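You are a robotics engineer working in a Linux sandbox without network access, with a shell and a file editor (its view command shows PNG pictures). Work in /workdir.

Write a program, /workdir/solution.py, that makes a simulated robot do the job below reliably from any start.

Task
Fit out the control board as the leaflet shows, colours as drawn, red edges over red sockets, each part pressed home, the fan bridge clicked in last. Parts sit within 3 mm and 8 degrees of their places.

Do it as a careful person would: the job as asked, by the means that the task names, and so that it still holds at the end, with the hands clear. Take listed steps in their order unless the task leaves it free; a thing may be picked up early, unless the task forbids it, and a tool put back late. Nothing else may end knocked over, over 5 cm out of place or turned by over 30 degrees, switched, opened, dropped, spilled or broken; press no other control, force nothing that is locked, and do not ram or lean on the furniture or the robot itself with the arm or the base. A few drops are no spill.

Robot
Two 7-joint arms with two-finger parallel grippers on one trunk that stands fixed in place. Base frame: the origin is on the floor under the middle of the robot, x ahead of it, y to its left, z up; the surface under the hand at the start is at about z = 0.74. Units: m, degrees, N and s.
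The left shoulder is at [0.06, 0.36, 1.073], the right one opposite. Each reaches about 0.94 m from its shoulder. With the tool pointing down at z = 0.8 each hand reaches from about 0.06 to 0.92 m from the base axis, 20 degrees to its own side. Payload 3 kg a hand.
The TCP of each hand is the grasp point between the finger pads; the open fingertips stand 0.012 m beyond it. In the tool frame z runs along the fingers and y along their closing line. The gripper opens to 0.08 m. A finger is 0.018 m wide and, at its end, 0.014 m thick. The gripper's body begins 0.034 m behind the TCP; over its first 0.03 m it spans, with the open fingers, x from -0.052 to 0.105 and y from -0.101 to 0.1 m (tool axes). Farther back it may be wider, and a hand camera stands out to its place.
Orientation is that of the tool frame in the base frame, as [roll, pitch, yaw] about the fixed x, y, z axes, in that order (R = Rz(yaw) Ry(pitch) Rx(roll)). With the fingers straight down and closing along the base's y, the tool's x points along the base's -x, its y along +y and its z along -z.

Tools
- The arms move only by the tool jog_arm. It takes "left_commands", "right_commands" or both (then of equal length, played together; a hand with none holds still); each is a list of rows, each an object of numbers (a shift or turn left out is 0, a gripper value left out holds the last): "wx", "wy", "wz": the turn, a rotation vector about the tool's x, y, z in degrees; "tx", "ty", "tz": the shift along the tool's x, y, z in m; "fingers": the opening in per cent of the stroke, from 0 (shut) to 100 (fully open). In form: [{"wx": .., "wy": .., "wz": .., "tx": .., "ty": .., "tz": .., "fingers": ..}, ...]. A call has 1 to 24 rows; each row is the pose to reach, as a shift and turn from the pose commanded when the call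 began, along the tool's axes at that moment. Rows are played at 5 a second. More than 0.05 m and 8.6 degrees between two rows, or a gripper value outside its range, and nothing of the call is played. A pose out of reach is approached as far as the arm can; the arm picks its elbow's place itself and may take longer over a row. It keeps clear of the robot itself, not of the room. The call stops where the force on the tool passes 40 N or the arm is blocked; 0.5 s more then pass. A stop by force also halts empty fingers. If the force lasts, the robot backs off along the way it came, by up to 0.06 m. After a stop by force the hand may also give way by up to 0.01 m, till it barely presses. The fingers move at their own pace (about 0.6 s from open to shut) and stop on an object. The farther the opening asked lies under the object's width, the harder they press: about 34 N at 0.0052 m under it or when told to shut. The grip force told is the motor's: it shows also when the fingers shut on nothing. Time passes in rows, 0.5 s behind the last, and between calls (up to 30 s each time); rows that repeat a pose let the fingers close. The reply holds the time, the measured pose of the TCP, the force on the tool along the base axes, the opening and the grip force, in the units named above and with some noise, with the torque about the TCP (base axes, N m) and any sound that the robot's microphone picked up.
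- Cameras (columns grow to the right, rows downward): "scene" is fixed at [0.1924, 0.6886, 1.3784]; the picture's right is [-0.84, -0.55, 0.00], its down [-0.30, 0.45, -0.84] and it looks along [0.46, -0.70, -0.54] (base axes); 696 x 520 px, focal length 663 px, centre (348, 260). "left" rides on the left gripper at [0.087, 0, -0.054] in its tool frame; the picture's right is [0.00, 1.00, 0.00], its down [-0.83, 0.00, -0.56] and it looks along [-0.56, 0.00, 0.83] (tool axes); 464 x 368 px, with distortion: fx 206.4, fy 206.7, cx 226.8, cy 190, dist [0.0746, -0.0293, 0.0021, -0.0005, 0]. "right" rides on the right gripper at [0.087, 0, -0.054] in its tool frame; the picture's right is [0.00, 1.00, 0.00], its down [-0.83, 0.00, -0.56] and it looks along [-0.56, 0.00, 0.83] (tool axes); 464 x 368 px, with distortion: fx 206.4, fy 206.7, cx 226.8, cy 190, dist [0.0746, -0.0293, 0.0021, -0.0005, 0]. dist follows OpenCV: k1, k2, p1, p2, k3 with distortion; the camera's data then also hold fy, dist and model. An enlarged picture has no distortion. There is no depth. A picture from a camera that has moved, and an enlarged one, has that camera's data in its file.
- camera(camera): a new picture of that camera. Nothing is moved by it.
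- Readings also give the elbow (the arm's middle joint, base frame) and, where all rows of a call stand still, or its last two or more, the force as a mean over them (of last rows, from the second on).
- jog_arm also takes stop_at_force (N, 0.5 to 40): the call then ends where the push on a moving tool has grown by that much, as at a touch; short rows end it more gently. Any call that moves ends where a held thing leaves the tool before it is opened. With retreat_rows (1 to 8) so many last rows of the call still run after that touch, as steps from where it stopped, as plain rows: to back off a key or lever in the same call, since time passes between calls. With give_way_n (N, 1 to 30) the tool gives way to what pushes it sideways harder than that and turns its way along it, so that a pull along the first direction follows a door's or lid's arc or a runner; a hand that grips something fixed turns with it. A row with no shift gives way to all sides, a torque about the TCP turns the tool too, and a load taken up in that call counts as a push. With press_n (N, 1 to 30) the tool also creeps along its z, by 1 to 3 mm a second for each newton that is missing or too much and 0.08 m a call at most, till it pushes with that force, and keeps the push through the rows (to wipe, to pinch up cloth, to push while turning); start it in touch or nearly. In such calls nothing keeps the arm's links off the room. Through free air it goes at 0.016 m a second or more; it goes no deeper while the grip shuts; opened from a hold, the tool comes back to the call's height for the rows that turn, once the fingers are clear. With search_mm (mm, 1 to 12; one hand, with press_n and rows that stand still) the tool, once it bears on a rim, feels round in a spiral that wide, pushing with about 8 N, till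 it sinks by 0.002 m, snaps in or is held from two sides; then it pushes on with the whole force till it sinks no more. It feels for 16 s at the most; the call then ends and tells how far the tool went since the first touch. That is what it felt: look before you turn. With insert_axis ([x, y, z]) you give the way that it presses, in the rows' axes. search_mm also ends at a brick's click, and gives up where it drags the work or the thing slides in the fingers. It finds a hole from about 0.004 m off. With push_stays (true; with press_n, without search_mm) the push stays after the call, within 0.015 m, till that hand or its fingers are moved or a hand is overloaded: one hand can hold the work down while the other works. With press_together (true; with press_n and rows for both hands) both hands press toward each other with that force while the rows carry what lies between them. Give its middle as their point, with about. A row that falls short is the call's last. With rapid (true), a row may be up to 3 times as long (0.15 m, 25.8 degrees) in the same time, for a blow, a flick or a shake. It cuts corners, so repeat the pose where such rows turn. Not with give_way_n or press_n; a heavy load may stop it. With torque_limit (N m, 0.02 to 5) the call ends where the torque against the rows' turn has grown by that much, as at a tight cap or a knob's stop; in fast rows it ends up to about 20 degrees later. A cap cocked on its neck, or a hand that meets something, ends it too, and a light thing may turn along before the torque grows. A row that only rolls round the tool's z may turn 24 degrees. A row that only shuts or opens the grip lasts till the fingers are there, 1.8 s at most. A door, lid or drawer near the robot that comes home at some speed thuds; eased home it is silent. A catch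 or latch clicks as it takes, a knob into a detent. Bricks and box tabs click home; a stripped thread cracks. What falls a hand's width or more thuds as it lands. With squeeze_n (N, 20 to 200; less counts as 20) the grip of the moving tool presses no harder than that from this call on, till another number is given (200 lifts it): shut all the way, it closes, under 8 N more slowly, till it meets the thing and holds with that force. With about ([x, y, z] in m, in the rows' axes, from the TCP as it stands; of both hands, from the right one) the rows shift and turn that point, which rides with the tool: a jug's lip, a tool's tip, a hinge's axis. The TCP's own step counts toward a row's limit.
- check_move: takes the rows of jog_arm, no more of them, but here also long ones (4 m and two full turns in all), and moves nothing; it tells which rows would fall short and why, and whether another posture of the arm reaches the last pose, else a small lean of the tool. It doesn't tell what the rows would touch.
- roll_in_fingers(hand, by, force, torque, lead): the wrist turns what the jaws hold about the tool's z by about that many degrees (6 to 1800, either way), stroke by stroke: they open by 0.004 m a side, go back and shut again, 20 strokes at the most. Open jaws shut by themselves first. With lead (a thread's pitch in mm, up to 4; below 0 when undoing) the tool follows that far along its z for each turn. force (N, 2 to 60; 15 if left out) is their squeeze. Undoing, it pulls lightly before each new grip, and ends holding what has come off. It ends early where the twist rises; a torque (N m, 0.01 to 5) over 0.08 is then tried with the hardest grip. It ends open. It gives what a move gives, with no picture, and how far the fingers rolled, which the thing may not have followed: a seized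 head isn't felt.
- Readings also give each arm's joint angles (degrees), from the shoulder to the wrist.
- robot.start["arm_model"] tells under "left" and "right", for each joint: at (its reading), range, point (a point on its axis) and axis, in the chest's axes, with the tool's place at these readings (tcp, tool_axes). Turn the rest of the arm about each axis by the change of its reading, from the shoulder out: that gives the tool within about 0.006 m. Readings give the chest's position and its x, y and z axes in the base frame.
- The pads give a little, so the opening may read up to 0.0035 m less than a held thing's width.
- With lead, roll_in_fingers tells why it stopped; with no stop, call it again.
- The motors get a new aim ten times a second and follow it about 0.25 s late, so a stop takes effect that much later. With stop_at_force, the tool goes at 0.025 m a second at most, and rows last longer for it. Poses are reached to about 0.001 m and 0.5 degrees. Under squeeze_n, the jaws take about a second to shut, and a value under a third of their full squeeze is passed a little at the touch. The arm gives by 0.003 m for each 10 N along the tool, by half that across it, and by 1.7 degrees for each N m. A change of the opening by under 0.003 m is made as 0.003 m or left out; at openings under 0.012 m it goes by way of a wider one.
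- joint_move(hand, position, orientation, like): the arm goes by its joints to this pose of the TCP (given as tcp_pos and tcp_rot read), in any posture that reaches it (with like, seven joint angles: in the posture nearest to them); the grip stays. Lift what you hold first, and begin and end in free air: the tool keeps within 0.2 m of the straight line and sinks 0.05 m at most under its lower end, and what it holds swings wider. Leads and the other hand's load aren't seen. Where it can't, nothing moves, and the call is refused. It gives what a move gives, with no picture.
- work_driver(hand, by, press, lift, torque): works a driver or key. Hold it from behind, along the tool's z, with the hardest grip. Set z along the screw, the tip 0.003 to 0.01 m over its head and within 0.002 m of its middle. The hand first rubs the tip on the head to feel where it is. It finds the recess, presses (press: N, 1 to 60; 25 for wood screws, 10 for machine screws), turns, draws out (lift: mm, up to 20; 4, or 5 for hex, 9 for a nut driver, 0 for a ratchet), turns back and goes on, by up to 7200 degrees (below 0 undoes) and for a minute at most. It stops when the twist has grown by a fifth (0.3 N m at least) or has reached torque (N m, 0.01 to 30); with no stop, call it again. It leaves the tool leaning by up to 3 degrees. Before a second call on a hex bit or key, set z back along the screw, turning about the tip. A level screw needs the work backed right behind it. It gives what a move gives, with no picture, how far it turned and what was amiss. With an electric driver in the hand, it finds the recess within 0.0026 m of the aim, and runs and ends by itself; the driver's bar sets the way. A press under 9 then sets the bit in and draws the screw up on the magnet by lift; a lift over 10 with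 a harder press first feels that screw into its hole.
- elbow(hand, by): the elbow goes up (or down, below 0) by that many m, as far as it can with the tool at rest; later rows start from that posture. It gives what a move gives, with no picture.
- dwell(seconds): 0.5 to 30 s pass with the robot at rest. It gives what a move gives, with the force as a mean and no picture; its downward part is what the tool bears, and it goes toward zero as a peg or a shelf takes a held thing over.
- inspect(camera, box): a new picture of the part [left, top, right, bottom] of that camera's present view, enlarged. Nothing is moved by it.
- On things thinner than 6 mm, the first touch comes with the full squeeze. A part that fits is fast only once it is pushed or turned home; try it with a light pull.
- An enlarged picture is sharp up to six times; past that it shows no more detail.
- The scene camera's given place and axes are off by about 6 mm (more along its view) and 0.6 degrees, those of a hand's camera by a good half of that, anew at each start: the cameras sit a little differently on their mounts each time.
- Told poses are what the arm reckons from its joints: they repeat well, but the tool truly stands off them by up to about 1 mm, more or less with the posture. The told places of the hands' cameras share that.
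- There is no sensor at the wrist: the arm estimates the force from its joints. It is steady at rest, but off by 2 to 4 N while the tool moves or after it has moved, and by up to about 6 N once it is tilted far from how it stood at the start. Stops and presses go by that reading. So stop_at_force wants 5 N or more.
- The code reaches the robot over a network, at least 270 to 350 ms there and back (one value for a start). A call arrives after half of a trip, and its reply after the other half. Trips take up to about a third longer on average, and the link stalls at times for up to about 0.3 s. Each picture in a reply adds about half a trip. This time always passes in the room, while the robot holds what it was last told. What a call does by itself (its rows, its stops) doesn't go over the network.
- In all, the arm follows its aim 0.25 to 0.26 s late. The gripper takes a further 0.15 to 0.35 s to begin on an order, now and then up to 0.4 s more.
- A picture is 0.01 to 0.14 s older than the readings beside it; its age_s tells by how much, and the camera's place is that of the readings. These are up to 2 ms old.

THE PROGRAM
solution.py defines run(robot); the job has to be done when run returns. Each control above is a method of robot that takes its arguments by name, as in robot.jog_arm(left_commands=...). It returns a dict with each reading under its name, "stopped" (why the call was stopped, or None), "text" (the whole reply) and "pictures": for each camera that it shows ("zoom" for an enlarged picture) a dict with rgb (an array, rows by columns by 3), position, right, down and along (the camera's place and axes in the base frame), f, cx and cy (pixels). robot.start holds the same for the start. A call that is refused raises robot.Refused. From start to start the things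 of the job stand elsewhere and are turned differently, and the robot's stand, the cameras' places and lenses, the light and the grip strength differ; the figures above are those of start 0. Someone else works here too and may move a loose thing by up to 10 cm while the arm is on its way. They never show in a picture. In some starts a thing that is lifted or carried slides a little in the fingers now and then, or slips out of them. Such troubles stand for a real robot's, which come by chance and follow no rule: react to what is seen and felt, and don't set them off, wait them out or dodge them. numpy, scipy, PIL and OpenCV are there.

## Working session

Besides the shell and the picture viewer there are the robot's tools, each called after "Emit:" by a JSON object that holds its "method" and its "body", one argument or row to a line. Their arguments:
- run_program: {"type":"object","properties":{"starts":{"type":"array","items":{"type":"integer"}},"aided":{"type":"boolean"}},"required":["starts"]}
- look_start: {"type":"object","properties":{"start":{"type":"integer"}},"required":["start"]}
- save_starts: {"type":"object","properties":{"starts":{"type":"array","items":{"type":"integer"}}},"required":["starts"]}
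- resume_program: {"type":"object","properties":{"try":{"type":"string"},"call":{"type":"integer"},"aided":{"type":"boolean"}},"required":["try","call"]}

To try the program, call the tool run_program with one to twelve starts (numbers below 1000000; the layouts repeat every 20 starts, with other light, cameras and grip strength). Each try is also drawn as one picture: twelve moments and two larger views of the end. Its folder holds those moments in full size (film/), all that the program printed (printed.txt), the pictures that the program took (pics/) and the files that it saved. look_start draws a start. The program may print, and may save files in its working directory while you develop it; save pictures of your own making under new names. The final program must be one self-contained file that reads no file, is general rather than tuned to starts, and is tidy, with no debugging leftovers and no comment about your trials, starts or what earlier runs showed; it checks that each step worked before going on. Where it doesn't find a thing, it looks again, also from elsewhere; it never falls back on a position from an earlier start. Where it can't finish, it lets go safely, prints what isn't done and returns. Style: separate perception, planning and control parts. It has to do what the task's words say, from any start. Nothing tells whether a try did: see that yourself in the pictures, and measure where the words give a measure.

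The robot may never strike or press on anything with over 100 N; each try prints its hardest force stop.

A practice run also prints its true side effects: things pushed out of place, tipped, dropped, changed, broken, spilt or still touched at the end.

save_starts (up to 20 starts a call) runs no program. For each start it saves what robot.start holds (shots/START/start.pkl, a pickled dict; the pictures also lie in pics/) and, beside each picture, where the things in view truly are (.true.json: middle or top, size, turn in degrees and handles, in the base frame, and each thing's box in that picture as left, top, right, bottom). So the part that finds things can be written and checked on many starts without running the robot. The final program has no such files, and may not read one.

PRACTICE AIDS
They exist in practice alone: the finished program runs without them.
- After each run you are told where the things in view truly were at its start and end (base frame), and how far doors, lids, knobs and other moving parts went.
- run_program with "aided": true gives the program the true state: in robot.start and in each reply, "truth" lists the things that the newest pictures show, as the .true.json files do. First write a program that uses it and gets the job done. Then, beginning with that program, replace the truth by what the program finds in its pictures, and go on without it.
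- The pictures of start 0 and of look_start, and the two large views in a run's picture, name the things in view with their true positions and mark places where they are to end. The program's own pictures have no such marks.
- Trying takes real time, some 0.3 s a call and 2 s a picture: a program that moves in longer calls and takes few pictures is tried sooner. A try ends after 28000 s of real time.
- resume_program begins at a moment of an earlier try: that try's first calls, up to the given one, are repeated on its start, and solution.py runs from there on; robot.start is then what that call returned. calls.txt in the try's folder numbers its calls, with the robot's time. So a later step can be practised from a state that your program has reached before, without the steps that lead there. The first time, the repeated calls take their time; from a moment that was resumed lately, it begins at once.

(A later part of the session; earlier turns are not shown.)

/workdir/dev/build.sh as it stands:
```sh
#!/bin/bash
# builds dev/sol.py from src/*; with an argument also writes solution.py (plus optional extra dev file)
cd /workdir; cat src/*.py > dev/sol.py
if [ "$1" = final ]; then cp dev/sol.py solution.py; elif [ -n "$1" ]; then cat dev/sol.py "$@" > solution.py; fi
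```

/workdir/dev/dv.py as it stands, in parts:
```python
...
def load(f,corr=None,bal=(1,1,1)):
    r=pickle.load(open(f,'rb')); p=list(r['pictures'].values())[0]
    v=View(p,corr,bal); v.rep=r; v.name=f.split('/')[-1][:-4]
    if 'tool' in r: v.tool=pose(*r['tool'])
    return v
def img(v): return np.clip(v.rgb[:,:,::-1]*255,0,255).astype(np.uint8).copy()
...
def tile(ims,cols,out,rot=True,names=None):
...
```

```bash
cd /workdir; cat src/24_search.py src/26_layout.py src/40_arm.py
```

```text
# ======================================================================================
# Perception: finding how a part lies
# ======================================================================================

@dataclass
class Match:
    """A pose of a part, with the shares of its outline and of its colours that the pictures bear out."""
    frame: np.ndarray
    seen: list
    support: float
    colour: float
    score: float


class Finder:
    """Compares a picture with small drawings of a shape, seen from all sides."""

    CELLS = 22
    WORTH = {BLACK: 0.5, PALE: 0.15, NONE: 0.05}

    def __init__(self, shape):
        self.shape = shape
        self.cell = 2 * np.linalg.norm(shape.corners - shape.centre, axis=1).max() / self.CELLS
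        self.palette = sorted(set(shape.colour))
        self.worth = np.float32([self.WORTH.get(colour, 1.0) for colour in self.palette])
        height = np.linspace(-1, 1, 220) * 0.997
        around = np.arange(220) * np.pi * (3 - np.sqrt(5))
        looks = np.column_stack([np.sqrt(1 - height ** 2) * np.cos(around),
                                 np.sqrt(1 - height ** 2) * np.sin(around), height])
        self.sides = [axes(UP, look) for look in looks]
        self.drawings = np.array([self.draw(side).ravel() for side in self.sides])

    def grid(self, cells, fine):
        ticks = (np.arange(cells * fine) + 0.5 - cells * fine / 2) * self.cell / fine
        return np.stack(list(np.meshgrid(ticks, ticks)) + [np.zeros((cells * fine,) * 2)], -1)

    def draw(self, side):
        away = 0.13 + 2 * self.shape.radius
        rays = (self.grid(self.CELLS, 3).reshape(-1, 3) + [0, 0, away]) @ side.T
        depth, number = self.shape.cast(self.shape.centre - side[:, 2] * away, rays)
        colour = np.where(np.isfinite(depth), self.shape.colour[number], -1)
        share = (colour[:, None] == self.palette).reshape(self.CELLS, 3, self.CELLS, 3, -1)
        return share.mean((1, 3), dtype=np.float32)

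    def evidence(self, view, rows=slice(None), columns=slice(None)):
        """For pixels and each colour of the shape: above zero where the shape is likely to show it there."""
        seen = view.colours[rows, columns][..., self.palette]
        fresh = 1 - 0.7 * view.expected[rows, columns][..., self.palette]
        return (seen * self.worth * fresh - 0.8 * (1 - seen)) * view.open[rows, columns][..., None]

    def guesses(self, view, near, count):
        """The likeliest poses with the middle about at this place, all unlike each other."""
        slack = 5
        scale = view.f / distance(near, view.camera[:3, 3])
        evidence = cv2.GaussianBlur(self.evidence(view), (0, 0), 0.35 * self.cell * scale)
        evidence = evidence.reshape(evidence.shape[:2] + (-1,))
        facing = axes(view.camera[:3, 1], near - view.camera[:3, 3])
        grid, found = self.grid(self.CELLS + 2 * slack, 1), []
        for roll in range(0, 360, 12):
            plane = pose(near, facing @ turn("z", roll))
            pixels = view.pixels(grid, plane)
            patch = sample(evidence, pixels).reshape(grid.shape[:2] + (-1,)) * view.inside(pixels)[..., None]
            windows = np.lib.stride_tricks.sliding_window_view(patch, (self.CELLS,) * 2, (0, 1))
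            scores = windows.transpose(0, 1, 3, 4, 2).reshape((2 * slack + 1) ** 2, -1) @ self.drawings.T
            for side in np.argsort(-scores.max(0))[:25]:
                row, column = divmod(scores[:, side].argmax(), 2 * slack + 1)
                middle = pose(np.array([column - slack, row - slack, 0]) * self.cell, self.sides[side].T)
                found.append((scores[:, side].max(), plane @ middle @ pose(-self.shape.centre)))
        chosen = []
        for _, frame in sorted(found, key=lambda pair: -pair[0]):
            if all(angle_of(frame[:3, :3].T @ other[:3, :3]) > 28 for other in chosen):
                chosen.append(frame)
                if len(chosen) == count:
                    break
        return chosen

    def rate(self, views, frame, seen):
        """How well a pose explains the pictures."""
        found = wanted = 0.0
        for view, there in zip(views, seen):
            middle = apply(there, self.shape.centre)
            plane = pose(middle, axes(view.camera[:3, 1], middle - view.camera[:3, 3]))
            pixels = view.pixels(self.grid(self.CELLS, 3).reshape(-1, 3), plane)
            pixels = np.rint(pixels[view.inside(pixels)]).astype(int)
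            depth, number = view.cast(self.shape, there, pixels)
            hit = np.isfinite(depth) & (view.cover(pixels) > depth - 2 * MM)
            layer = np.searchsorted(self.palette, self.shape.colour[number[hit]])
            rows, columns = pixels[hit, 1], pixels[hit, 0]
            found += self.evidence(view, rows, columns)[np.arange(len(layer)), layer].sum()
            wanted += self.worth[layer].sum()
        support = edge_support(views, self.shape, seen)
        cover = found / len(views) / (3 * self.CELLS) ** 2
        return Match(frame, seen, support, found / (wanted + 1), cover + 0.25 * support)

    def refine(self, views, frame, reaches, hold=None, play=0.0):
        return self.rate(views, *fit_shape(views, self.shape, frame, reaches, hold, play))

    def search(self, views, near):
        """The pose that explains the views best."""
        tries = [self.refine(views, frame, (30, 20, 14, 9, 6), play=0.7 * MM)
                 for view in views for frame in self.guesses(view, near, 4)]
        tries.sort(key=lambda match: -match.score)
        tries = [self.refine(views, match.frame, (12, 8, 6, 4, 3, 2), play=0.7 * MM) for match in tries[:3]]
        return max(tries, key=lambda match: match.score)


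# ======================================================================================
# Perception: the cameras, the board, the leaflet, the holders and loose things
# ======================================================================================

def lattice(x, y, z, step):
    """Points over a level rectangle; all in mm."""
    ticks = [np.linspace(low, high, int((high - low) / step) + 2) for low, high in (x, y)]
    return np.stack(np.meshgrid(*ticks, [z]), -1).reshape(-1, 3) * MM


def across_rim(width, depth, z, apart):
    """Pairs of points just inside and just outside the rim of a level rectangle; all in mm."""
    half = np.array([width, depth, 0]) * MM / 2
    points = lattice(about(0, width), about(0, depth), z, 12)
    outward = np.sign(points) * np.isclose(np.abs(points), half) * [1, 1, 0]
    rim = np.abs(outward).sum(1) == 1
    return [np.concatenate([points[rim] + sign * outward[rim] * gap * MM for gap in apart]) for sign in (-1, 1)]


def masked(view, image):
    """The image with no numbers where the view is blocked, and with a rim of the same."""
    return np.pad(np.where(view.open > 0, image, np.nan).astype(np.float32), 1, constant_values=np.nan)


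def contrast(views, images, pairs, frames, most=1.0):
    """For each pose, by how much the images are higher at the first point of each pair than at the second."""
    total = np.zeros(len(frames))
    for view, image in zip(views, images):
        inner, outer = (sample(masked(view, image), view.pixels(apply(frames, points)) + 1) for points in pairs)
        total += np.nan_to_num(np.clip((inner - outer) / most, -1, 1)).mean(1)
    return total / len(views)


def best_place(rate, around, spans, steps, levels=3):
    """The pose that rates highest when shifted along x, y, z and turned about z (degrees), and its rating."""
    spans, steps = np.array(spans, float), np.array(steps, float)
    for _ in range(levels):
        ticks = [np.arange(-round(span / step), round(span / step) + 1) * step for span, step in zip(spans, steps)]
        moves = np.stack(np.meshgrid(*ticks), -1).reshape(-1, 4)
        frames = np.tile(around, (len(moves), 1, 1))
        frames[:, :3, 3] += moves[:, :3]
        frames[:, :3, :3] = turn("z", moves[:, 3:]) @ around[:3, :3]
        ratings = np.concatenate([rate(frames[n:n + 4000]) for n in range(0, len(frames), 4000)])
        around, spans, steps = frames[ratings.argmax()], np.minimum(spans, steps), steps / 3
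    return around, ratings.max()


def white_balance(view):
    """The gains that make the plain surfaces in a picture grey."""
    rgb = view.rgb.reshape(-1, 3)
    plain = np.median(rgb[(rgb.min(1) > 0.68 * rgb.max(1)) & (rgb.max(1) > 0.25)], 0)
    return plain.mean() / plain


def calibrate_camera(views, openings, levels):
    """How a hand's camera sits off its given place, or None if its pads do not show.

    The views show the hand's own pads at these openings; levels are pairs of a view and the board's pose in it.
    """
    darkness = [-np.log(view.blurred(1.0).mean(2) + 0.05) for view in views]
    rims = [[], []]
    for y in (3, 5, 7):
        for (x, z), (dx, dz) in (((-8.7, -5.2), (-1, -1)), ((8.7, 10.05), (1, 1))):
            for gap in (0.7, 2):
                rims[0].append((x - dx * gap, y, z - dz * gap))
                rims[1].append((x + dx * gap, y, z + dz * gap))
    for z, gap in itertools.product((-2, 2, 6), (0.7, 2)):
        rims[0] += [(8.7, 9.46 - gap, z), (8.7, gap, z)]
        rims[1] += [(8.7, 9.46 + gap, z), (8.7, -gap, z)]

    def rate(frames):
        total = 0
        for view, dark, opening in zip(views, darkness, openings):
            pairs = [np.array(rim) * MM + [0, opening / 2, 0] for rim in rims]
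            pairs = [np.concatenate([points, points * [1, -1, 1]]) for points in pairs]
            total += contrast([view], [dark], pairs, view.told @ frames @ inverse(MOUNT), 0.25)
        return total

    rough, _ = best_place(rate, np.eye(4), (0.012, 0.012, 0.03, 0), (0.0015, 0.0015, 0.003, 1), 2)
    shapes = [pads(opening) for opening in openings]
    start = views[0].told @ rough @ inverse(MOUNT)

    def correction(tool):
        return inverse(MOUNT) @ inverse(tool) @ views[0].told

    def level(tool):
        tilts = [(view.told @ correction(tool) @ inverse(view.camera) @ board)[:2, 2] for view, board in levels]
        return np.r_[np.degrees(np.ravel(tilts)) / 0.05, np.degrees(step_of(correction(tool))[3:]) / 0.5]

    frame, _ = fit_shape(views, shapes, start, (6, 4, 3, 2, 2), level)
    if min(edge_support([view], shape, [frame]) for view, shape in zip(views, shapes)) < 0.45:
        return None
    return correction(frame)


def find_board(views):
    """The rough pose of the board, and how clearly it shows."""
    pairs = across_rim(200, 140, PCB_TOP, (4, 12))
    pairs[0] = np.concatenate([pairs[0], lattice((-85, 85), (-55, 55), PCB_TOP, 25)])
    pairs[1] = np.resize(pairs[1], pairs[0].shape)
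    green = [view.colours[..., GREEN] for view in views]
    around = pose([0.6, 0, TABLE], turn("z", -90))
    return best_place(lambda frames: contrast(views, green, pairs, frames), around,
                      (0.3, 0.36, 0, 30), (0.015, 0.015, 1, 10))


def find_leaflet(views, board):
    """The pose of the leaflet's card behind the board, and how well its print agrees (0 to 1)."""
    ink = np.array([[".+#".index(mark) for mark in line] for line in LEAFLET_PRINT], float)
    rows, columns = np.indices(ink.shape).reshape(2, -1)
    points = apply(LEAFLET_LEAN, np.column_stack([columns * 12 - 204, 254.3 - rows * 11.83, 0 * rows]) * MM)
    images = [masked(view, -view.blurred(view.f / 100).mean(2)) for view in views]

    def rate(frames):
        total = 0
        for view, image in zip(views, images):
            dark = sample(image, view.pixels(apply(frames, points)) + 1)
            shown = np.isfinite(dark)
            count = shown.sum(1, keepdims=True) + 1e-6
            a, b = (np.where(shown, v - np.where(shown, v, 0).sum(1, keepdims=True) / count, 0)
                    for v in (dark, ink.ravel()))
            total += (a * b).sum(1) / np.sqrt((a * a).sum(1) * (b * b).sum(1) + 1e-6) * np.sqrt(shown.mean(1))
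        return total / len(views)

    foot, agreement = best_place(rate, board @ pose([0, 0.17, 0]), (0.12, 0.24, 0, 30), (0.012, 0.015, 1, 5))
    return foot @ LEAFLET_LEAN, agreement


def find_holder(views, around, span, degrees):
    """The pose of a grey holder, and how clearly it shows."""
    pairs = across_rim(160, 110, 4, (2.5, 7))
    darkness = [np.where(view.expected.any(2) | (view.colours[..., NONE] < 0.5), np.nan,
                         -np.log(view.blurred(1.0).mean(2) + 0.02)) for view in views]
    return best_place(lambda frames: contrast(views, darkness, pairs, frames, 0.08), around,
                      (span, span, 0, degrees), (0.008, 0.008, 1, 6))


@dataclass
class Sighting:
    """A patch of colour on the table that nothing known accounts for; areas by colour, in square metres."""
    point: np.ndarray
    areas: np.ndarray


def sightings(view, level):
    fresh = view.colours * (1 - view.expected) * view.open[..., None]
    fresh[..., [NONE, BLACK, PALE]] = 0
    vivid = cv2.morphologyEx((fresh.max(2) > 0.5).astype(np.uint8), cv2.MORPH_CLOSE, np.ones((3, 3), np.uint8))
    count, labels, stats, centres = cv2.connectedComponentsWithStats(vivid)
    found = []
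    for n in range(1, count):
        point = view.on_level(centres[n], level)
        pixel = apply(inverse(view.camera), point)[2] / view.f
        steep = angle_between(view.camera[:3, 3] - point, UP) < 62
        if steep and stats[n, 4] * pixel ** 2 > 25e-6 and stats[n, 2:4].max() * pixel < 0.22:
            found.append(Sighting(point, fresh[labels == n].sum(0) * pixel ** 2))
    return found


# ======================================================================================
# Planning: the arms
# ======================================================================================

class Arm:
    """Kinematics of one arm; joint angles are in radians, one row for each posture."""

    EASY = np.radians([0, 0, 0, 120, 0, 65, -20])
    STIFFNESS = np.array([0.6, 0.15, 1.2, 0.1, 0.25, 0.1, 0.02])

    def __init__(self, model, chest):
        self.zero = np.radians(model["at"])
        self.low, self.high = np.radians(model["range"]).T
        self.points = apply(chest, model["point"])
        self.axes = unit(model["axis"]) @ chest[:3, :3].T
        self.tool = chest @ pose(model["tcp"], np.transpose(model["tool_axes"]))
        self.cross = np.cross(np.eye(3)[None], self.axes[:, None])

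    def forward(self, angles):
        """The tool's poses, and the points and axes of all joints."""
        change = np.atleast_2d(angles) - self.zero
        link = np.tile(np.eye(4), (len(change), 1, 1))
        step = link.copy()
        points, directions = np.zeros((2, len(change), 7, 3))
        for j, cross in enumerate(self.cross):
            points[:, j] = link[:, :3, :3] @ self.points[j] + link[:, :3, 3]
            directions[:, j] = link[:, :3, :3] @ self.axes[j]
            by = change[:, j, None, None]
            step[:, :3, :3] = np.eye(3) + np.sin(by) * cross + (1 - np.cos(by)) * (cross @ cross)
            step[:, :3, 3] = self.points[j] - step[:, :3, :3] @ self.points[j]
            link = link @ step
        return link @ self.tool, points, directions

    def strain(self, angles):
        """How awkward postures are: far from the easy one, or near the end of a joint's range."""
        spare = np.minimum(angles - self.low, self.high - angles)
        return (self.STIFFNESS * (angles - self.EASY) ** 2 + 12 * np.maximum(0.45 - spare, 0) ** 2).sum(-1)

    def solve(self, targets, seeds, rounds=40, ease=0.5):
        """Postures for the target poses, begun at the seeds, and whether each one gets there."""
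        angles = np.array(seeds, float)
        for n in range(rounds + 1):
            tools, points, directions = self.forward(angles)
            spin = Rotation.from_matrix(targets[:, :3, :3] @ tools[:, :3, :3].transpose(0, 2, 1)).as_rotvec()
            error = np.concatenate([targets[:, :3, 3] - tools[:, :3, 3], 0.3 * spin], 1)
            if n == rounds:
                break
            lever = np.cross(directions, tools[:, None, :3, 3] - points)
            jacobian = np.concatenate([lever, 0.3 * directions], 2).transpose(0, 2, 1)
            slope = self.STIFFNESS * (angles - self.EASY)
            slope += 12 * (np.maximum(0.45 - self.high + angles, 0) - np.maximum(0.45 - angles + self.low, 0))
            drift = np.clip(-slope * ease, -0.15, 0.15) * (n < rounds - 6)
            wanted = error - np.einsum("nij,nj->ni", jacobian, drift)
            push = np.linalg.solve(jacobian @ jacobian.transpose(0, 2, 1) + 2e-4 * np.eye(6), wanted[..., None])
            step = drift + np.einsum("nij,ni->nj", jacobian, push[..., 0])
            step *= np.minimum(1, 0.5 / (np.abs(step).max(1, keepdims=True) + 1e-9))
            angles = np.clip(angles + step, self.low + 0.08, self.high - 0.08)
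        return angles, np.linalg.norm(error, axis=1) < 1.5 * MM

    def postures(self, target):
        """The postures that reach a pose, the easiest first."""
        seeds = np.tile(self.EASY, (15, 1))
        seeds[:, [4, 6]] = np.radians(list(itertools.product((0, -80, 80), (-180, -110, -40, 30, 100))))
        angles, reached = self.solve(np.tile(target, (len(seeds), 1, 1)), seeds)
        angles = angles[reached]
        return angles[np.argsort(self.strain(angles))]
```

```bash
cd /workdir; cat dev/x2.py; cat dev/xbase.py; cat dev/e4.py; cat dev/dv.py
```

```text
import pickle,time
np.set_printoptions(precision=3,suppress=True,linewidth=200)
class X:
    def __init__(s,robot):
        s.r=robot; s.last=robot.start; st=robot.start
        chest=pose(st['chest position'],np.transpose(st['chest axes']))
        s.arm={h:Arm(st['arm_model'][h],chest) for h in HANDS}
        s.cmd={h:s.meas(h) for h in HANDS}
    def meas(s,h): return pose(s.last[h+'_tcp_pos'],turn('xyz',s.last[h+'_tcp_rot']))
    def q(s,h): return np.array(s.last[h+'_joint angles'])
    def jm(s,h,T,say=True):
        Q=s.arm[h].postures(T)
        if len(Q)==0: print('no IK',h,T[:3,3]); return False
        t=s.last['time']
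        try: s.last=s.r.joint_move(hand=h,position=T[:3,3].tolist(),orientation=Rotation.from_matrix(T[:3,:3]).as_euler('xyz',degrees=True).tolist(),like=np.degrees(Q[0]).tolist())
        except s.r.Refused as e: print('refused',e); return False
        s.cmd[h]=T
        if say: print('jm',h,'want',np.degrees(Q[0]).round(),'got',s.q(h).round(),'err',(s.meas(h)[:3,3]-T[:3,3])*1000,'dt %.1f'%(s.last['time']-t),s.last['stopped'])
        return True
    def rows(s,h,T,fingers=None,step=0.04,astep=8,n=1):
        D=inverse(s.cmd[h])@T; d=D[:3,3]; w=Rotation.from_matrix(D[:3,:3]).as_rotvec(degrees=True)
        n=max(n,int(np.ceil(max(np.linalg.norm(d)/step,np.linalg.norm(w)/astep)))); rows=[]
        for i in range(1,n+1):
            row=dict(zip(('tx','ty','tz','wx','wy','wz'),map(float,np.r_[d,w]*i/n)))
            if fingers is not None: row['fingers']=fingers
            rows.append(row)
        return rows
    def move(s,h,T,fingers=None,step=0.04,n=1,**kw):
        s.last=s.r.jog_arm(**{h+'_commands':s.rows(h,T,fingers,step,n=n)},**kw); s.cmd[h]=T
        e=distance(s.meas(h)[:3,3],T[:3,3])
        if s.last['stopped'] or e>0.002: print('  !',h,'%.1f mm'%(e*1000),s.last['stopped'],s.last['text'].split('time')[0][:300])
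        if s.last['stopped']: s.cmd[h]=s.meas(h)
        return e
    def save(s,name,rep,h=None):
        rep['tools']={k:s.meas(k) for k in HANDS}; rep['widths']={k:s.last[k+'_width'] for k in HANDS}
        if h: rep['hand']=h; rep['tool']=(s.meas(h)[:3,3],s.meas(h)[:3,:3]); rep['width']=s.last[h+'_width']
        pickle.dump(rep,open(name+'.pkl','wb'))
        for c,p in rep.get('pictures',{}).items(): cv2.imwrite(f'{name}.png',p['rgb'][:,:,::-1])
    def cam(s,h,name): s.save(name,s.r.camera(camera=h),h if h!='scene' else None)
import numpy as np, cv2, time, pickle, os, sys
from scipy.spatial.transform import Rotation as Rot
def R_of(rpy): return Rot.from_euler('xyz', rpy, degrees=True).as_matrix()
def Rz(a): return Rot.from_euler('z', a, degrees=True).as_matrix()
def Ry(a): return Rot.from_euler('y', a, degrees=True).as_matrix()
def Rx(a): return Rot.from_euler('x', a, degrees=True).as_matrix()
DOWN=np.diag([-1.,1,-1])
CAMP=np.array([0.087,0,-0.054]); CAMA=np.array([-0.5615,0,0.8275])
class X:
    def __init__(s, robot):
        s.r=robot; s.last=robot.start; s.n=0
        s.cmd={h:(np.array(robot.start[h+'_tcp_pos']),R_of(robot.start[h+'_tcp_rot'])) for h in ('left','right')}
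    def meas(s,h): return np.array(s.last[h+'_tcp_pos']),R_of(s.last[h+'_tcp_rot'])
    def move(s,h,p,R,fingers=None,step=0.045,astep=8,**kw):
        p=np.array(p,float)
        while True:
            p0,R0=s.cmd[h]
            d=R0.T@(p-p0); w=Rot.from_matrix(R0.T@R).as_rotvec(degrees=True)
            n=max(1,int(np.ceil(max(np.linalg.norm(d)/step,np.linalg.norm(w)/astep))))
            m=min(n,24); rows=[]
            for i in range(1,m+1):
                a=i/n
                row=dict(zip(('tx','ty','tz','wx','wy','wz'),map(float,np.r_[d*a,w*a])))
                if fingers is not None: row['fingers']=fingers
                rows.append(row)
            s.last=s.r.jog_arm(**{h+'_commands':rows},**kw)
            a=m/n
            s.cmd[h]=(p0+R0@d*a,R0@Rot.from_rotvec(w*a,degrees=True).as_matrix())
            if s.last['stopped']:
                print('STOP',s.last['stopped']); s.cmd[h]=s.meas(h); return s.last
            if m==n:
                e=np.linalg.norm(s.meas(h)[0]-p)
                if e>0.003: print('short',e, s.last['text'][:300])
                return s.last
    def save(s,name,rep):
        pickle.dump(rep,open(name+'.pkl','wb'))
        for c,p in rep.get('pictures',{}).items():
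            cv2.imwrite(f'{name}_{c}.png',p['rgb'][:,:,::-1])
    def look(s,h,target,dist,R):
        s.move(h,np.array(target)-R@(CAMP+CAMA*dist),R)
    def campose(s,h):
        p,R=s.meas(h)
        return p+R@CAMP, R@np.array([[0,1,0],[-0.8275,0,-0.5615],[-0.5615,0,0.8275]]).T
    def zoom(s,h,point,size,name=None,minw=78):
        c,Rc=s.campose(h); q=Rc.T@(np.array(point)-c)
        x,y=q[:2]/q[2]; r2=x*x+y*y; k=1+0.0746*r2-0.0293*r2*r2
        u,v=226.8+206.4*x*k,190+206.7*y*k
        w=max(minw,206.4*size/q[2]); hh=w*368/464
        u=np.clip(u,w/2,464-w/2); v=np.clip(v,hh/2,368-hh/2)
        r=s.r.inspect(camera=h,box=[int(round(u-w/2)),int(round(v-hh/2)),int(round(u+w/2)),int(round(v+hh/2))])
        r['tool']=s.meas(h); r['hand']=h; r['width']=s.last[h+'_width']
        if name: s.save(name,r)
        return r
    def grip(s,h,f,n=3,**kw):
        s.last=s.r.jog_arm(**{h+'_commands':[{'fingers':f}]*n},**kw); return s.last
    def orbit(s,h,name,c,yaws,size=0.05,up=0.045,back=0.0):
        for a in yaws:
            R=Rz(a)@DOWN
            s.move(h,np.array(c)+[0,0,up]+R@np.array([back,0,0]),R)
            s.zoom(h,c,size,f'{name}_{a}')
        p,R=s.cmd[h]; s.move(h,[p[0],p[1],0.9],R)
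def green_centre(pic):
    im=pic['rgb'].astype(float); m=((im[...,1]>1.5*im[...,0])&(im[...,1]>1.15*im[...,2])).astype(np.uint8)
    m=cv2.morphologyEx(m,cv2.MORPH_CLOSE,np.ones((5,5)))
    n,l,st,c=cv2.connectedComponentsWithStats(m); k=1+np.argmax(st[1:,4])
    K=np.array([[pic['f'],0,pic['cx']],[0,pic['fy'],pic['cy']],[0,0,1]])
    q=cv2.undistortPoints(c[k].reshape(1,1,2),K,pic['dist']).ravel()
    d=q[0]*pic['right']+q[1]*pic['down']+pic['along']
    return pic['position']+d*(0.752-pic['position'][2])/d[2]
def run(robot):
    x=X(robot); T={}
    def note(r):
        for t in r.get('truth',[]): T[(t['name'],tuple(t['centre']))]=t
    def cam(h,name):
        r=robot.camera(camera=h); r['tool']=x.meas(h); r['hand']=h; r['width']=x.last[h+'_width']; x.save(name,r); note(r); return r
    def box(h,name,b):
        r=robot.inspect(camera=h,box=b); r['tool']=x.meas(h); r['hand']=h; r['width']=x.last[h+'_width']; x.save(name,r); note(r); return r
    note(robot.start)
    x.move('left',[0.40,0.35,1.03],DOWN)
    x.move('right',[0.42,-0.10,1.03],DOWN)
    c=green_centre(cam('right','first')['pictures']['right']); print('board',c)
    for h in ('right','left'):
        s=1 if h=='left' else -1
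        x.move(h,[c[0]-0.06,c[1]+s*0.02,0.98],DOWN)
        cam(h,h+'_mid'); box(h,h+'_leaf',[60,150,400,368])
        for i,(a,t) in enumerate([(0,12),(-70,0),(70,0)]):
            R=Rz(a)@Ry(t)@DOWN
            x.look(h,c,0.23,R); x.zoom(h,c,0.25,f'{h}_board{i}')
        for j,dx in enumerate((0.03,-0.13)):
            x.move(h,[c[0]+dx,c[1]+s*0.26,0.98],Ry(10)@DOWN)
            cam(h,f'{h}_side{j}'); box(h,f'{h}_side{j}a',[0,0,260,250]); box(h,f'{h}_side{j}b',[204,0,464,250])
        x.move(h,[0.45,s*0.40,1.03],Ry(10)@DOWN)
        for f in (100,50,15):
            x.grip(h,f,4); x.zoom(h,x.meas(h)[0],0.12 if f>60 else 0.08 if f>30 else 0.05,f'{h}_own{f}')
        x.grip(h,100,1)
        x.move(h,[0.40,s*0.38,1.03],DOWN)
    pickle.dump(T,open('truth.pkl','wb'))
    k=0
    for h in ('left','right'):
        s=1 if h=='left' else -1
        for t in list(T.values()):
            p=np.array(t['centre'])
            if t['name'] in ('leaflet','parts holder') or t['name'].startswith('folded') or (p[1]>c[1])!=(h=='left'): continue
            for j,a in enumerate((-35,35)):
                R=Rz(a)@DOWN
                x.look(h,p,0.17 if t['name']!='fan bridge' else 0.22,R)
                r=x.zoom(h,p,0.06 if t['name']!='fan bridge' else 0.24); r['thing']=t; x.save(f'p{k:02d}_{j}',r)
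            k+=1
        x.move(h,x.cmd[h][0]+[0,0,0.08],DOWN); x.move(h,[0.40,s*0.38,1.03],DOWN)
import pickle,glob,sys,time
from sol import *
np.set_printoptions(precision=2,suppress=True,linewidth=200)
def load(f,corr=None,bal=(1,1,1)):
    r=pickle.load(open(f,'rb')); p=list(r['pictures'].values())[0]
    v=View(p,corr,bal); v.rep=r; v.name=f.split('/')[-1][:-4]
    if 'tool' in r: v.tool=pose(*r['tool'])
    return v
def img(v): return np.clip(v.rgb[:,:,::-1]*255,0,255).astype(np.uint8).copy()
def rect(v,T,xr,yr,z,s=5,grid=10):
    xs=np.arange(xr[0],xr[1],1/s); ys=np.arange(yr[1],yr[0],-1/s)
    P=np.stack(list(np.meshgrid(xs,ys))+[np.full((len(ys),len(xs)),z)],-1)*MM
    im=cv2.remap(img(v),v.pixels(P,T).astype(np.float32),None,cv2.INTER_CUBIC)
    o=im.copy()
    for x in np.arange(np.ceil(xr[0]/grid)*grid,xr[1],grid):
        u=int((x-xr[0])*s); cv2.line(o,(u,0),(u,len(ys)),(255,255,0),1); cv2.putText(im,'%d'%x,(u,10),0,0.35,(0,255,255),1)
    for y in np.arange(np.ceil(yr[0]/grid)*grid,yr[1],grid):
        u=int((yr[1]-y)*s); cv2.line(o,(0,u),(len(xs),u),(255,255,0),1); cv2.putText(im,'%d'%y,(0,u),0,0.35,(0,255,255),1)
    return cv2.addWeighted(im,0.75,o,0.25,0)
def overlay(v,items,s=1.5,im=None,col=(255,255,0)):
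    im=cv2.resize(img(v),None,fx=s,fy=s,interpolation=cv2.INTER_CUBIC) if im is None else im
    for sh,T in items:
        for p in outline(v,sh,T,3/s,0)[1]:
            q=(p+0.5)*s-0.5; im[int(round(q[1])),int(round(q[0]))]=col
    return im
def tile(ims,cols,out,rot=True,names=None):
    h=max(i.shape[0] for i in ims); w=max(i.shape[1] for i in ims)
    W=np.zeros((h*((len(ims)+cols-1)//cols),w*cols,3),np.uint8)
    for k,i in enumerate(ims):
        i=(i[::-1,::-1] if rot else i).copy()
        if names: cv2.putText(i,str(names[k]),(3,12),0,0.42,(0,0,0),3); cv2.putText(i,str(names[k]),(3,12),0,0.42,(0,255,255),1)
        W[k//cols*h:k//cols*h+i.shape[0],k%cols*w:k%cols*w+i.shape[1]]=i
    cv2.imwrite('/workdir/v/'+out+'.png',W)
```

```bash
cd /workdir; cat dev/t8.py dev/t9.py dev/e6.py; python -c "
import pickle
s=pickle.load(open('shots/0/start.pkl','rb'))
print(s.keys()); print(s['arm_model']); print(s['text'][:1500])
"; cat shots/0/pics/*scene*.true.json | head -60
```

```text
from dv import *
from multiprocessing import Pool
cal=pickle.load(open('calib1.pkl','rb')); cal0=pickle.load(open('calib0.pkl','rb'))
KK={'stepper driver':[BLUE_DRIVER,GOLD_DRIVER],'terminal plug':[PLUG],'relay':[RELAY],'blade fuse':[RED_FUSE,YELLOW_FUSE],'firmware stick':[STICK],'radio module':[RADIO],'fan bridge':[BRIDGE]}
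FF={k:Finder(k.shape) for ks in KK.values() for k in ks}
BS=board_shape((RED,GOLD))
def balance(v):
    p=v.rgb.reshape(-1,3); s=1-p.min(1)/(p.max(1)+1e-3); p=p[(s<0.3)&(p.max(1)>0.3)]; m=np.median(p,0); return m.mean()/m
def one(s):
    cv2.setNumThreads(1); out=[]
    bal={h:balance(load(f'../data/{s}/{h}_side0.pkl')) for h in HANDS}
    for f in sorted(glob.glob(f'../data/{s}/p??_0.pkl')):
        r=pickle.load(open(f,'rb')); t=r['thing']; h=r['hand']
        vs=[load(g,cal[s,h],bal[h]) for g in (f,f.replace('_0.pkl','_1.pkl'))]
        for v in vs: v.expect(BS,cal0[s,h][1],1.5*MM,False); v.block(fingers(0.08),v.told@inverse(MOUNT))
        ks=KK[t['name']]; k=max(ks,key=lambda k:sum((v.colours[120:250,170:290,k.colour]*(1-v.expected[120:250,170:290,k.colour])).sum() for v in vs)*(3 if k.colour==BLUE else 1))
        t0=time.time(); m=FF[k].search(vs,np.array(t['centre'])+np.random.uniform(-4,4,3)*MM)
        e=(apply(m.frame,k.shape.centre)-t['centre'])*1000; tilt=angle_between(m.frame[:3,2],UP)
        out.append((s,f[-9:-6],k.name,t['tilt'],tilt,e,m.support,m.colour,m.frame,time.time()-t0,[overlay(v,[(k.shape,T)],0.6) for v,T in zip(vs,m.seen)]))
    return out
if __name__=='__main__':
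    R=[o for oo in Pool(2).map(one,range(20)) for o in oo]; pickle.dump([r[:10] for r in R],open('parts.pkl','wb'))
    for n in sorted(set(r[2] for r in R)):
        Q=[r for r in R if r[2]==n]; print(n,len(Q),'tilt err',np.percentile([abs(r[3]-r[4]) for r in Q],[50,90,100]),'pos',np.percentile([np.linalg.norm(r[5]) for r in Q],[50,90,100]),'sup',np.percentile([r[6] for r in Q],[0,10,50]),'col',np.percentile([r[7] for r in Q],[0,10,50]),'t %.1f'%np.mean([r[9] for r in Q]))
    bad=sorted(R,key=lambda r:-(abs(r[3]-r[4])/4+np.linalg.norm(r[5])/4+max(0,0.6-r[6])*6))[:12]
    tile([i for r in bad for i in r[10]],6,'a',names=[x for r in bad for x in (f'{r[0]} {r[1]} {r[3]} {r[4]:.0f}',f'{np.linalg.norm(r[5]):.1f} s{r[6]:.2f} c{r[7]:.2f}')])
from dv import *
from multiprocessing import Pool
cal=pickle.load(open('calib1.pkl','rb')); cal0=pickle.load(open('calib0.pkl','rb'))
BS=board_shape()
def yaw(T): return np.degrees(np.arctan2(T[1,0],T[0,0]))
def one(s):
    cv2.setNumThreads(1); o=f'{s:2d} '; C={}; bal={}
    tr={}
    for t in pickle.load(open(f'../data/{s}/truth.pkl','rb')).values(): tr.setdefault(t['name'],[]).append(t)
    t0=time.time()
    for h in HANDS:
        bal[h]=white_balance(load(f'../data/{s}/{h}_side0.pkl'))
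        vs=[load(f'../data/{s}/{h}_own{n}.pkl',None,bal[h]) for n in (100,50,15)]
        lv=[load(f'../data/{s}/{h}_board{n}.pkl',None,bal[h]) for n in (1,2)]
        B0=find_board(lv[:1])[0]; lv=[(v,fit_shape([v],BS,B0,(40,30,20,12,8,5,3,2))[0]) for v in lv]
        C[h]=calibrate_camera(vs,[v.rep['width'] for v in vs],lv)
        if C[h] is None: o+=' NOCAL'; C[h]=cal[s,h]; continue
        d=step_of(MOUNT@C[h]@inverse(MOUNT@cal[s,h])); o+=' cal %s %s'%((d[:3]*1000).round(1),np.degrees(d[3:]).round(1))
    def L(h,n):
        v=load(f'../data/{s}/{n}.pkl',C[h],bal[h]); v.block(fingers(0.08),v.told@inverse(MOUNT)); return v
    B,q=find_board([L('right','first')]); T=cal0[s,'right'][1]
    o+=' | board %s %.1f q%.2f'%(((B-T)[:2,3]*1000).round(),yaw(B)-yaw(T),q)
    v=L('right','right_board0'); B,_=fit_shape([v],BS,B,(20,12,8,5,3,2)); o+=' %s s%.2f'%(((B-T)[:3,3]*1000).round(1),edge_support([v],BS,[B]))
    B=pose([*B[:2,3],TABLE],turn('z',yaw(B)))
    vs=[L('right','first'),L('right','right_mid')]
    for v in vs: v.open[v.silhouette(BS,B)>=0]=0
    F,q=find_leaflet(vs,B); t=tr['leaflet'][0]; E=inverse(pose([*t['centre'][:2],0.74],turn('z',t['yaw'])))@F
    o+=' | leaf %s %.1f q%.2f'%((E[:2,3]*1000+[0,97.5]).round(),yaw(E),q)
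    ims=[]
    for h,k in (('left',1),('right',-1)):
        vs=[L(h,f'{h}_side{j}') for j in (0,1)]
        for v in vs: v.expect(BS,B,2*MM,False); v.expect(LEAFLET,F,10*MM,True)
        H,q=find_holder(vs,B@pose([-k*0.25,-0.02,0]),0.14,42); t=[t for t in tr['parts holder'] if (t['size'][2]<0.015)==(h=='left')][0]
        if q<0.7: o+=' | hold %s %.1f q%.2f'%(((H[:2,3]-t['centre'][:2])*1000).round(),yaw(H)-t['yaw'],q)
    return o+' t%.0f'%(time.time()-t0)
if __name__=='__main__':
    for o in Pool(2).map(one,range(20)): print(o)
def run(robot):
    x=X(robot)
    c=np.array([0.45,0.0,0.93])
    x.jm('left',pose([0.40,0.35,1.03],DOWN)); x.jm('right',pose([0.40,-0.35,1.03],DOWN))
    for k,(ang,flipT,flipG) in enumerate([(150,1,1),(126,1,1),(126,-1,1),(106,1,1),(140,1,-1)]):
        f=np.radians(180-ang)/2
        aT=np.array([0,np.cos(f),-np.sin(f)]); aG=np.array([0,-np.cos(f),-np.sin(f)])
        RT=axes(np.cross(aT,[-flipT,0,0]),aT); RG=axes([1,0,0],aG)
        if RG[2,0]*flipG>0: RG=RG@turn('z',180)
        G=pose(c,RG); T=pose(c-aT*0.018,RT)
        print('---',ang,flipT,flipG)
        if not x.jm('left',shifted(G,-aG*0.06)): continue
        if not x.jm('right',shifted(T,-aT*0.10)): continue
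        x.move('left',G,fingers=29)
        print(x.r.check_move(right_commands=x.rows('right',T,fingers=30,step=0.01))['text'][:400])
        x.move('right',T,fingers=30,step=0.01)
        print(x.q('left').round(),x.q('right').round(),x.last['left_contact_force'],x.last['right_contact_force'])
        x.cam('scene',f's{k}'); x.cam('right',f'r{k}'); x.cam('left',f'l{k}')
        x.move('right',shifted(T,-aT*0.12)); x.move('left',shifted(G,-aG*0.12))
    print(x.last['text'])
dict_keys(['stopped', 'text', 'time', 'left_tcp_pos', 'left_tcp_rot', 'left_contact_force', 'left_ft_torque', 'left_width', 'left_grip_force', 'left_joint angles', 'left_elbow', 'right_tcp_pos', 'right_tcp_rot', 'right_contact_force', 'right_ft_torque', 'right_width', 'right_grip_force', 'right_joint angles', 'right_elbow', 'chest position', 'chest axes', 'pictures', 'arm_model'])
{'left': {'at': [15.54, 13.23, 4.51, 112.09, -1.25, 54.77, 20.76], 'range': [[-164.0, 164.0], [-99.0, 99.0], [-164.0, 164.0], [6.0, 174.0], [-164.0, 164.0], [-33.0, 179.0], [-209.0, 119.0]], 'point': [[0.06, 0.36, 0.0], [0.06, 0.36, 0.0], [0.1297, 0.3406, 0.3076], [0.2051, 0.3129, 0.2888], [0.5436, 0.1871, 0.1343], [0.5436, 0.1871, 0.1343], [0.6258, 0.1561, 0.0272]], 'axis': [[0.0, 0.0, -1.0], [0.268, 0.9634, 0.0], [-0.2206, 0.0614, -0.9734], [0.341, 0.9399, -0.018], [-0.7638, 0.2881, 0.5776], [0.3529, 0.9357, -0.0002], [0.0008, -0.0001, 1.0]], 'slides': [False, False, False, False, False, False, False], 'tcp': [0.6258, 0.1561, -0.0728], 'tool_axes': [[-1.0, -0.0017, 0.0008], [-0.0017, 1.0, 0.0002], [-0.0008, 0.0001, -1.0]]}, 'right': {'at': [6.76, -0.28, 4.58, 124.3, 0.02, 55.97, 11.3], 'range': [[-164.0, 164.0], [-99.0, 99.0], [-164.0, 164.0], [6.0, 174.0], [-164.0, 164.0], [-33.0, 179.0], [-209.0, 119.0]], 'point': [[0.06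, -0.36, 0.0], [0.06, -0.36, 0.0], [0.0585, -0.3602, 0.316], [0.1394, -0.344, 0.3164], [0.4967, -0.2724, 0.1699], [0.4967, -0.2724, 0.1699], [0.583, -0.2551, 0.0629]], 'axis': [[0.0, 0.0, 1.0], [-0.1178, 0.993, 0.0], [-0.0049, -0.0006, 1.0], [-0.1966, 0.9805, -0.0004], [0.8127, 0.1627, -0.5595], [-0.1964, 0.9805, 0.0], [0.0002, 0.0, -1.0]], 'slides': [False, False, False, False, False, False, False], 'tcp': [0.583, -0.2551, -0.0371], 'tool_axes': [[-1.0, -0.0004, -0.0002], [-0.0004, 1.0, 0.0], [0.0002, 0.0, -1.0]]}}
time: 0.0
left_tcp_pos: [0.6257, 0.1564, 1.0001]
left_tcp_rot: [180.0, 0.0, -179.9]
left_contact_force: [0.0, 0.0, 0.0]
left_ft_torque: [0.0, 0.0, 0.0]
left_width: 0.0801
left_grip_force: 0.1
left_joint angles: [15.5, 13.2, 4.5, 112.1, -1.3, 54.8, 20.8]
left_elbow: [0.205, 0.3131, 1.362]
right_tcp_pos: [0.583, -0.2548, 1.0359]
right_tcp_rot: [-180.0, 0.0, -180.0]
right_contact_force: [0.0, 0.0, 0.0]
right_ft_torque: [0.0, 0.0, 0.0]
right_width: 0.0801
right_grip_force: 0.0
right_joint angles: [6.8, -0.3, 4.6, 124.3, 0.0, 56.0, 11.3]
right_elbow: [0.139, -0.3439, 1.3889]
chest position: [-0.0001, -0.0001, 1.0728]
chest axes: [[1.0, 0.0004, 0.0], [-0.0004, 1.0, 0.0], [0.0, 0.0, 1.0]]
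{"time_s": 0.0, "things": [{"name": "stepper driver", "centre": [0.81, 0.308, 0.749], "size": [0.019, 0.023, 0.024], "yaw": 140.0, "tilt": 106, "foot_top_z": [0.736, 0.761], "box": [97, 382, 118, 403]}, {"name": "terminal plug", "centre": [0.711, 0.244, 0.751], "size": [0.016, 0.014, 0.022], "yaw": 55.0, "tilt": 90, "foot_top_z": [0.744, 0.758], "box": [188, 382, 203, 398]}, {"name": "relay", "centre": [0.71, 0.125, 0.762], "size": [0.022, 0.016, 0.032], "yaw": -131.0, "tilt": 0, "foot_top_z": [0.746, 0.778], "box": [244, 326, 262, 350]}, {"name": "stepper driver", "centre": [0.508, 0.162, 0.749], "size": [0.019, 0.023, 0.024], "yaw": -142.0, "tilt": 106, "foot_top_z": [0.736, 0.761], "box": [346, 405, 368, 429]}, {"name": "terminal plug", "centre": [0.538, -0.042, 0.747], "size": [0.016, 0.014, 0.022], "yaw": -77.0, "tilt": 90, "foot_top_z": [0.74, 0.754], "box": [404, 320, 421, 335]}, {"name": "stepper driver", "centre": [0.587, 0.025, 0.749], "size": [0.019, 0.023, 0.024], "yaw": -85.0, "tilt": 106, "foot_top_z": [0.736, 0.761], "box": [352, 331, 369, 347]}, {"name": "blade fuse", "centre": [0.57, -0.216, 0.756], "size": [0.019, 0.005, 0.019], "yaw": -86.0, "tilt": 0, "foot_top_z": [0.746, 0.765], "box": [441, 258, 448, 269]}, {"name": "stepper driver", "centre": [0.738, -0.17, 0.752], "size": [0.019, 0.023, 0.024], "yaw": -94.0, "tilt": 59, "foot_top_z": [0.738, 0.766], "box": [341, 244, 356, 256]}, {"name": "firmware stick", "centre": [0.578, -0.319, 0.766], "size": [0.017, 0.008, 0.041], "yaw": -86.0, "tilt": 0, "foot_top_z": [0.746, 0.787], "box": [462, 222, 470, 240]}, {"name": "radio module", "centre": [0.674, -0.393, 0.75], "size": [0.026, 0.023, 0.02], "yaw": -67.0, "tilt": 0, "foot_top_z": [0.74, 0.759], "box": [430, 206, 442, 219]}, {"name": "blade fuse", "centre":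 [0.63, -0.263, 0.756], "size": [0.019, 0.005, 0.019], "yaw": -86.0, "tilt": 0, "foot_top_z": [0.746, 0.765], "box": [423, 237, 429, 247]}, {"name": "fan bridge", "centre": [0.808, -0.375, 0.763], "size": [0.168, 0.042, 0.046], "yaw": -89.0, "tilt": 0, "foot_top_z": [0.74, 0.786], "box": [346, 171, 402, 220]}, {"name": "parts holder", "centre": [0.665, 0.168, 0.746], "size": [0.16, 0.11, 0.013], "yaw": -88.0, "tilt": 0, "foot_top_z": [0.74, 0.753], "box": [193, 334, 323, 429]}, {"name": "parts holder", "centre": [0.602, -0.265, 0.748], "size": [0.16, 0.11, 0.017], "yaw": -86.0, "tilt": 0, "foot_top_z": [0.74, 0.757], "box": [394, 228, 482, 284]}, {"name": "leaflet", "centre": [0.889, -0.022, 0.873], "size": [0.42, 0.193, 0.265], "yaw": -95.0, "tilt": 0, "foot_top_z": [0.74, 1.005], "box": [71, 106, 347, 351]}]}
```

View /workdir/start0/pics/000_scene.png

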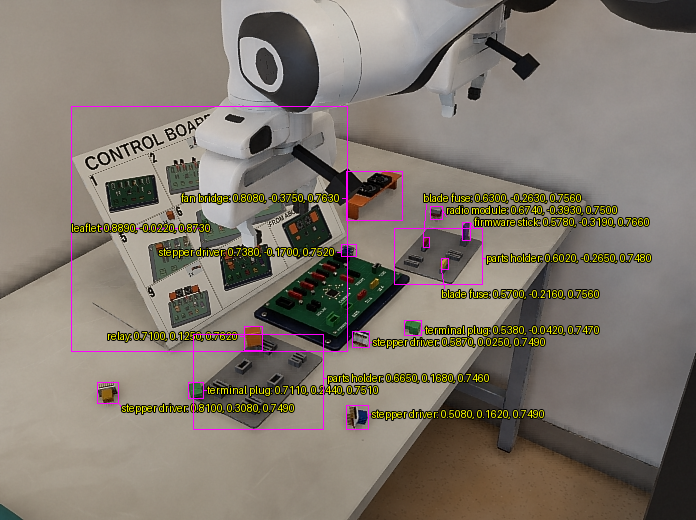

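```bash
cd /workdir; ls v | head -50; ls data/0 | head -120 | tr '\n' ' '; ls runs/003_start0 | tr '\n' ' ' | head -c 2500
```

```text
a.png
b.png
c.png
driver.png
elay.png
fuse.png
plug.png
radio.png
sc0.png
sc12.png
sc16.png
sc4.png
sc8.png
stick.png
calls.txt film film.png first.pkl first_right.png left_board0.pkl left_board0_zoom.png left_board1.pkl left_board1_zoom.png left_board2.pkl left_board2_zoom.png left_leaf.pkl left_leaf_zoom.png left_mid.pkl left_mid_left.png left_own100.pkl left_own100_zoom.png left_own15.pkl left_own15_zoom.png left_own50.pkl left_own50_zoom.png left_side0.pkl left_side0_left.png left_side0a.pkl left_side0a_zoom.png left_side0b.pkl left_side0b_zoom.png left_side1.pkl left_side1_left.png left_side1a.pkl left_side1a_zoom.png left_side1b.pkl left_side1b_zoom.png p00_0.pkl p00_0_zoom.png p00_1.pkl p00_1_zoom.png p01_0.pkl p01_0_zoom.png p01_1.pkl p01_1_zoom.png p02_0.pkl p02_0_zoom.png p02_1.pkl p02_1_zoom.png p03_0.pkl p03_0_zoom.png p03_1.pkl p03_1_zoom.png p04_0.pkl p04_0_zoom.png p04_1.pkl p04_1_zoom.png p05_0.pkl p05_0_zoom.png p05_1.pkl p05_1_zoom.png p06_0.pkl p06_0_zoom.png p06_1.pkl p06_1_zoom.png p07_0.pkl p07_0_zoom.png p07_1.pkl p07_1_zoom.png p08_0.pkl p08_0_zoom.png p08_1.pkl p08_1_zoom.png p09_0.pkl p09_0_zoom.png p09_1.pkl p09_1_zoom.png p10_0.pkl p10_0_zoom.png p10_1.pkl p10_1_zoom.png p11_0.pkl p11_0_zoom.png p11_1.pkl p11_1_zoom.png pics printed.txt right_board0.pkl right_board0_zoom.png right_board1.pkl right_board1_zoom.png right_board2.pkl right_board2_zoom.png right_leaf.pkl right_leaf_zoom.png right_mid.pkl right_mid_right.png right_own100.pkl right_own100_zoom.png right_own15.pkl right_own15_zoom.png right_own50.pkl right_own50_zoom.png right_side0.pkl right_side0_right.png right_side0a.pkl right_side0a_zoom.png right_side0b.pkl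 right_side0b_zoom.png right_side1.pkl right_side1_right.png right_side1a.pkl right_side1a_zoom.png right_side1b.pkl right_side1b_zoom.png solution.py truth.pkl bridge_-60.pkl bridge_-60_zoom.png bridge_0.pkl bridge_0_zoom.png bridge_30.pkl bridge_30_zoom.png bridge_60.pkl bridge_60_zoom.png calls.txt drv_-140.pkl drv_-140_zoom.png drv_-5.pkl drv_-50.pkl drv_-50_zoom.png drv_-5_zoom.png drv_-95.pkl drv_-95_zoom.png drv_40.pkl drv_40_zoom.png drv_85.pkl drv_85_zoom.png film film.png fuse_4.pkl fuse_45.pkl fuse_45_zoom.png fuse_4_zoom.png fuse_94.pkl fuse_94_zoom.png pics plug_-122.pkl plug_-122_zoom.png plug_-167.pkl plug_-167_zoom.png plug_-32.pkl plug_-32_zoom.png plug_-77.pkl plug_-77_zoom.png plug_13.pkl plug_13_zoom.png plug_85.pkl plug_85_zoom.png printed.txt radio_-22.pkl radio_-22_zoom.png radio_-67.pkl radio_-67_zoom.png radio_113.pkl radio_113_zoom.png radio_23.pkl radio_23_zoom.png radio_68.pkl radio_68_zoom.png relay_-41.pkl relay_-41_zoom.png relay_-90.pkl relay_-90_zoom.png relay_10.pkl relay_10_zoom.png relay_49.pkl relay_49_zoom.png solution.py stick_4.pkl stick_45.pkl stick_45_zoom.png stick_4_zoom.png stick_94.pkl stick_94_zoom.png 
```

```bash
cd /workdir/dev; ./build.sh; python -c "
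from dv import *
ims=[img(load('../data/0/right_leaf.pkl')),img(load('../data/0/right_board0.pkl'))]
ims=[cv2.resize(i,None,fx=1.7,fy=1.7,interpolation=cv2.INTER_CUBIC) for i in ims]
tile(ims,2,'a')
"
```

```text
(no output)
```

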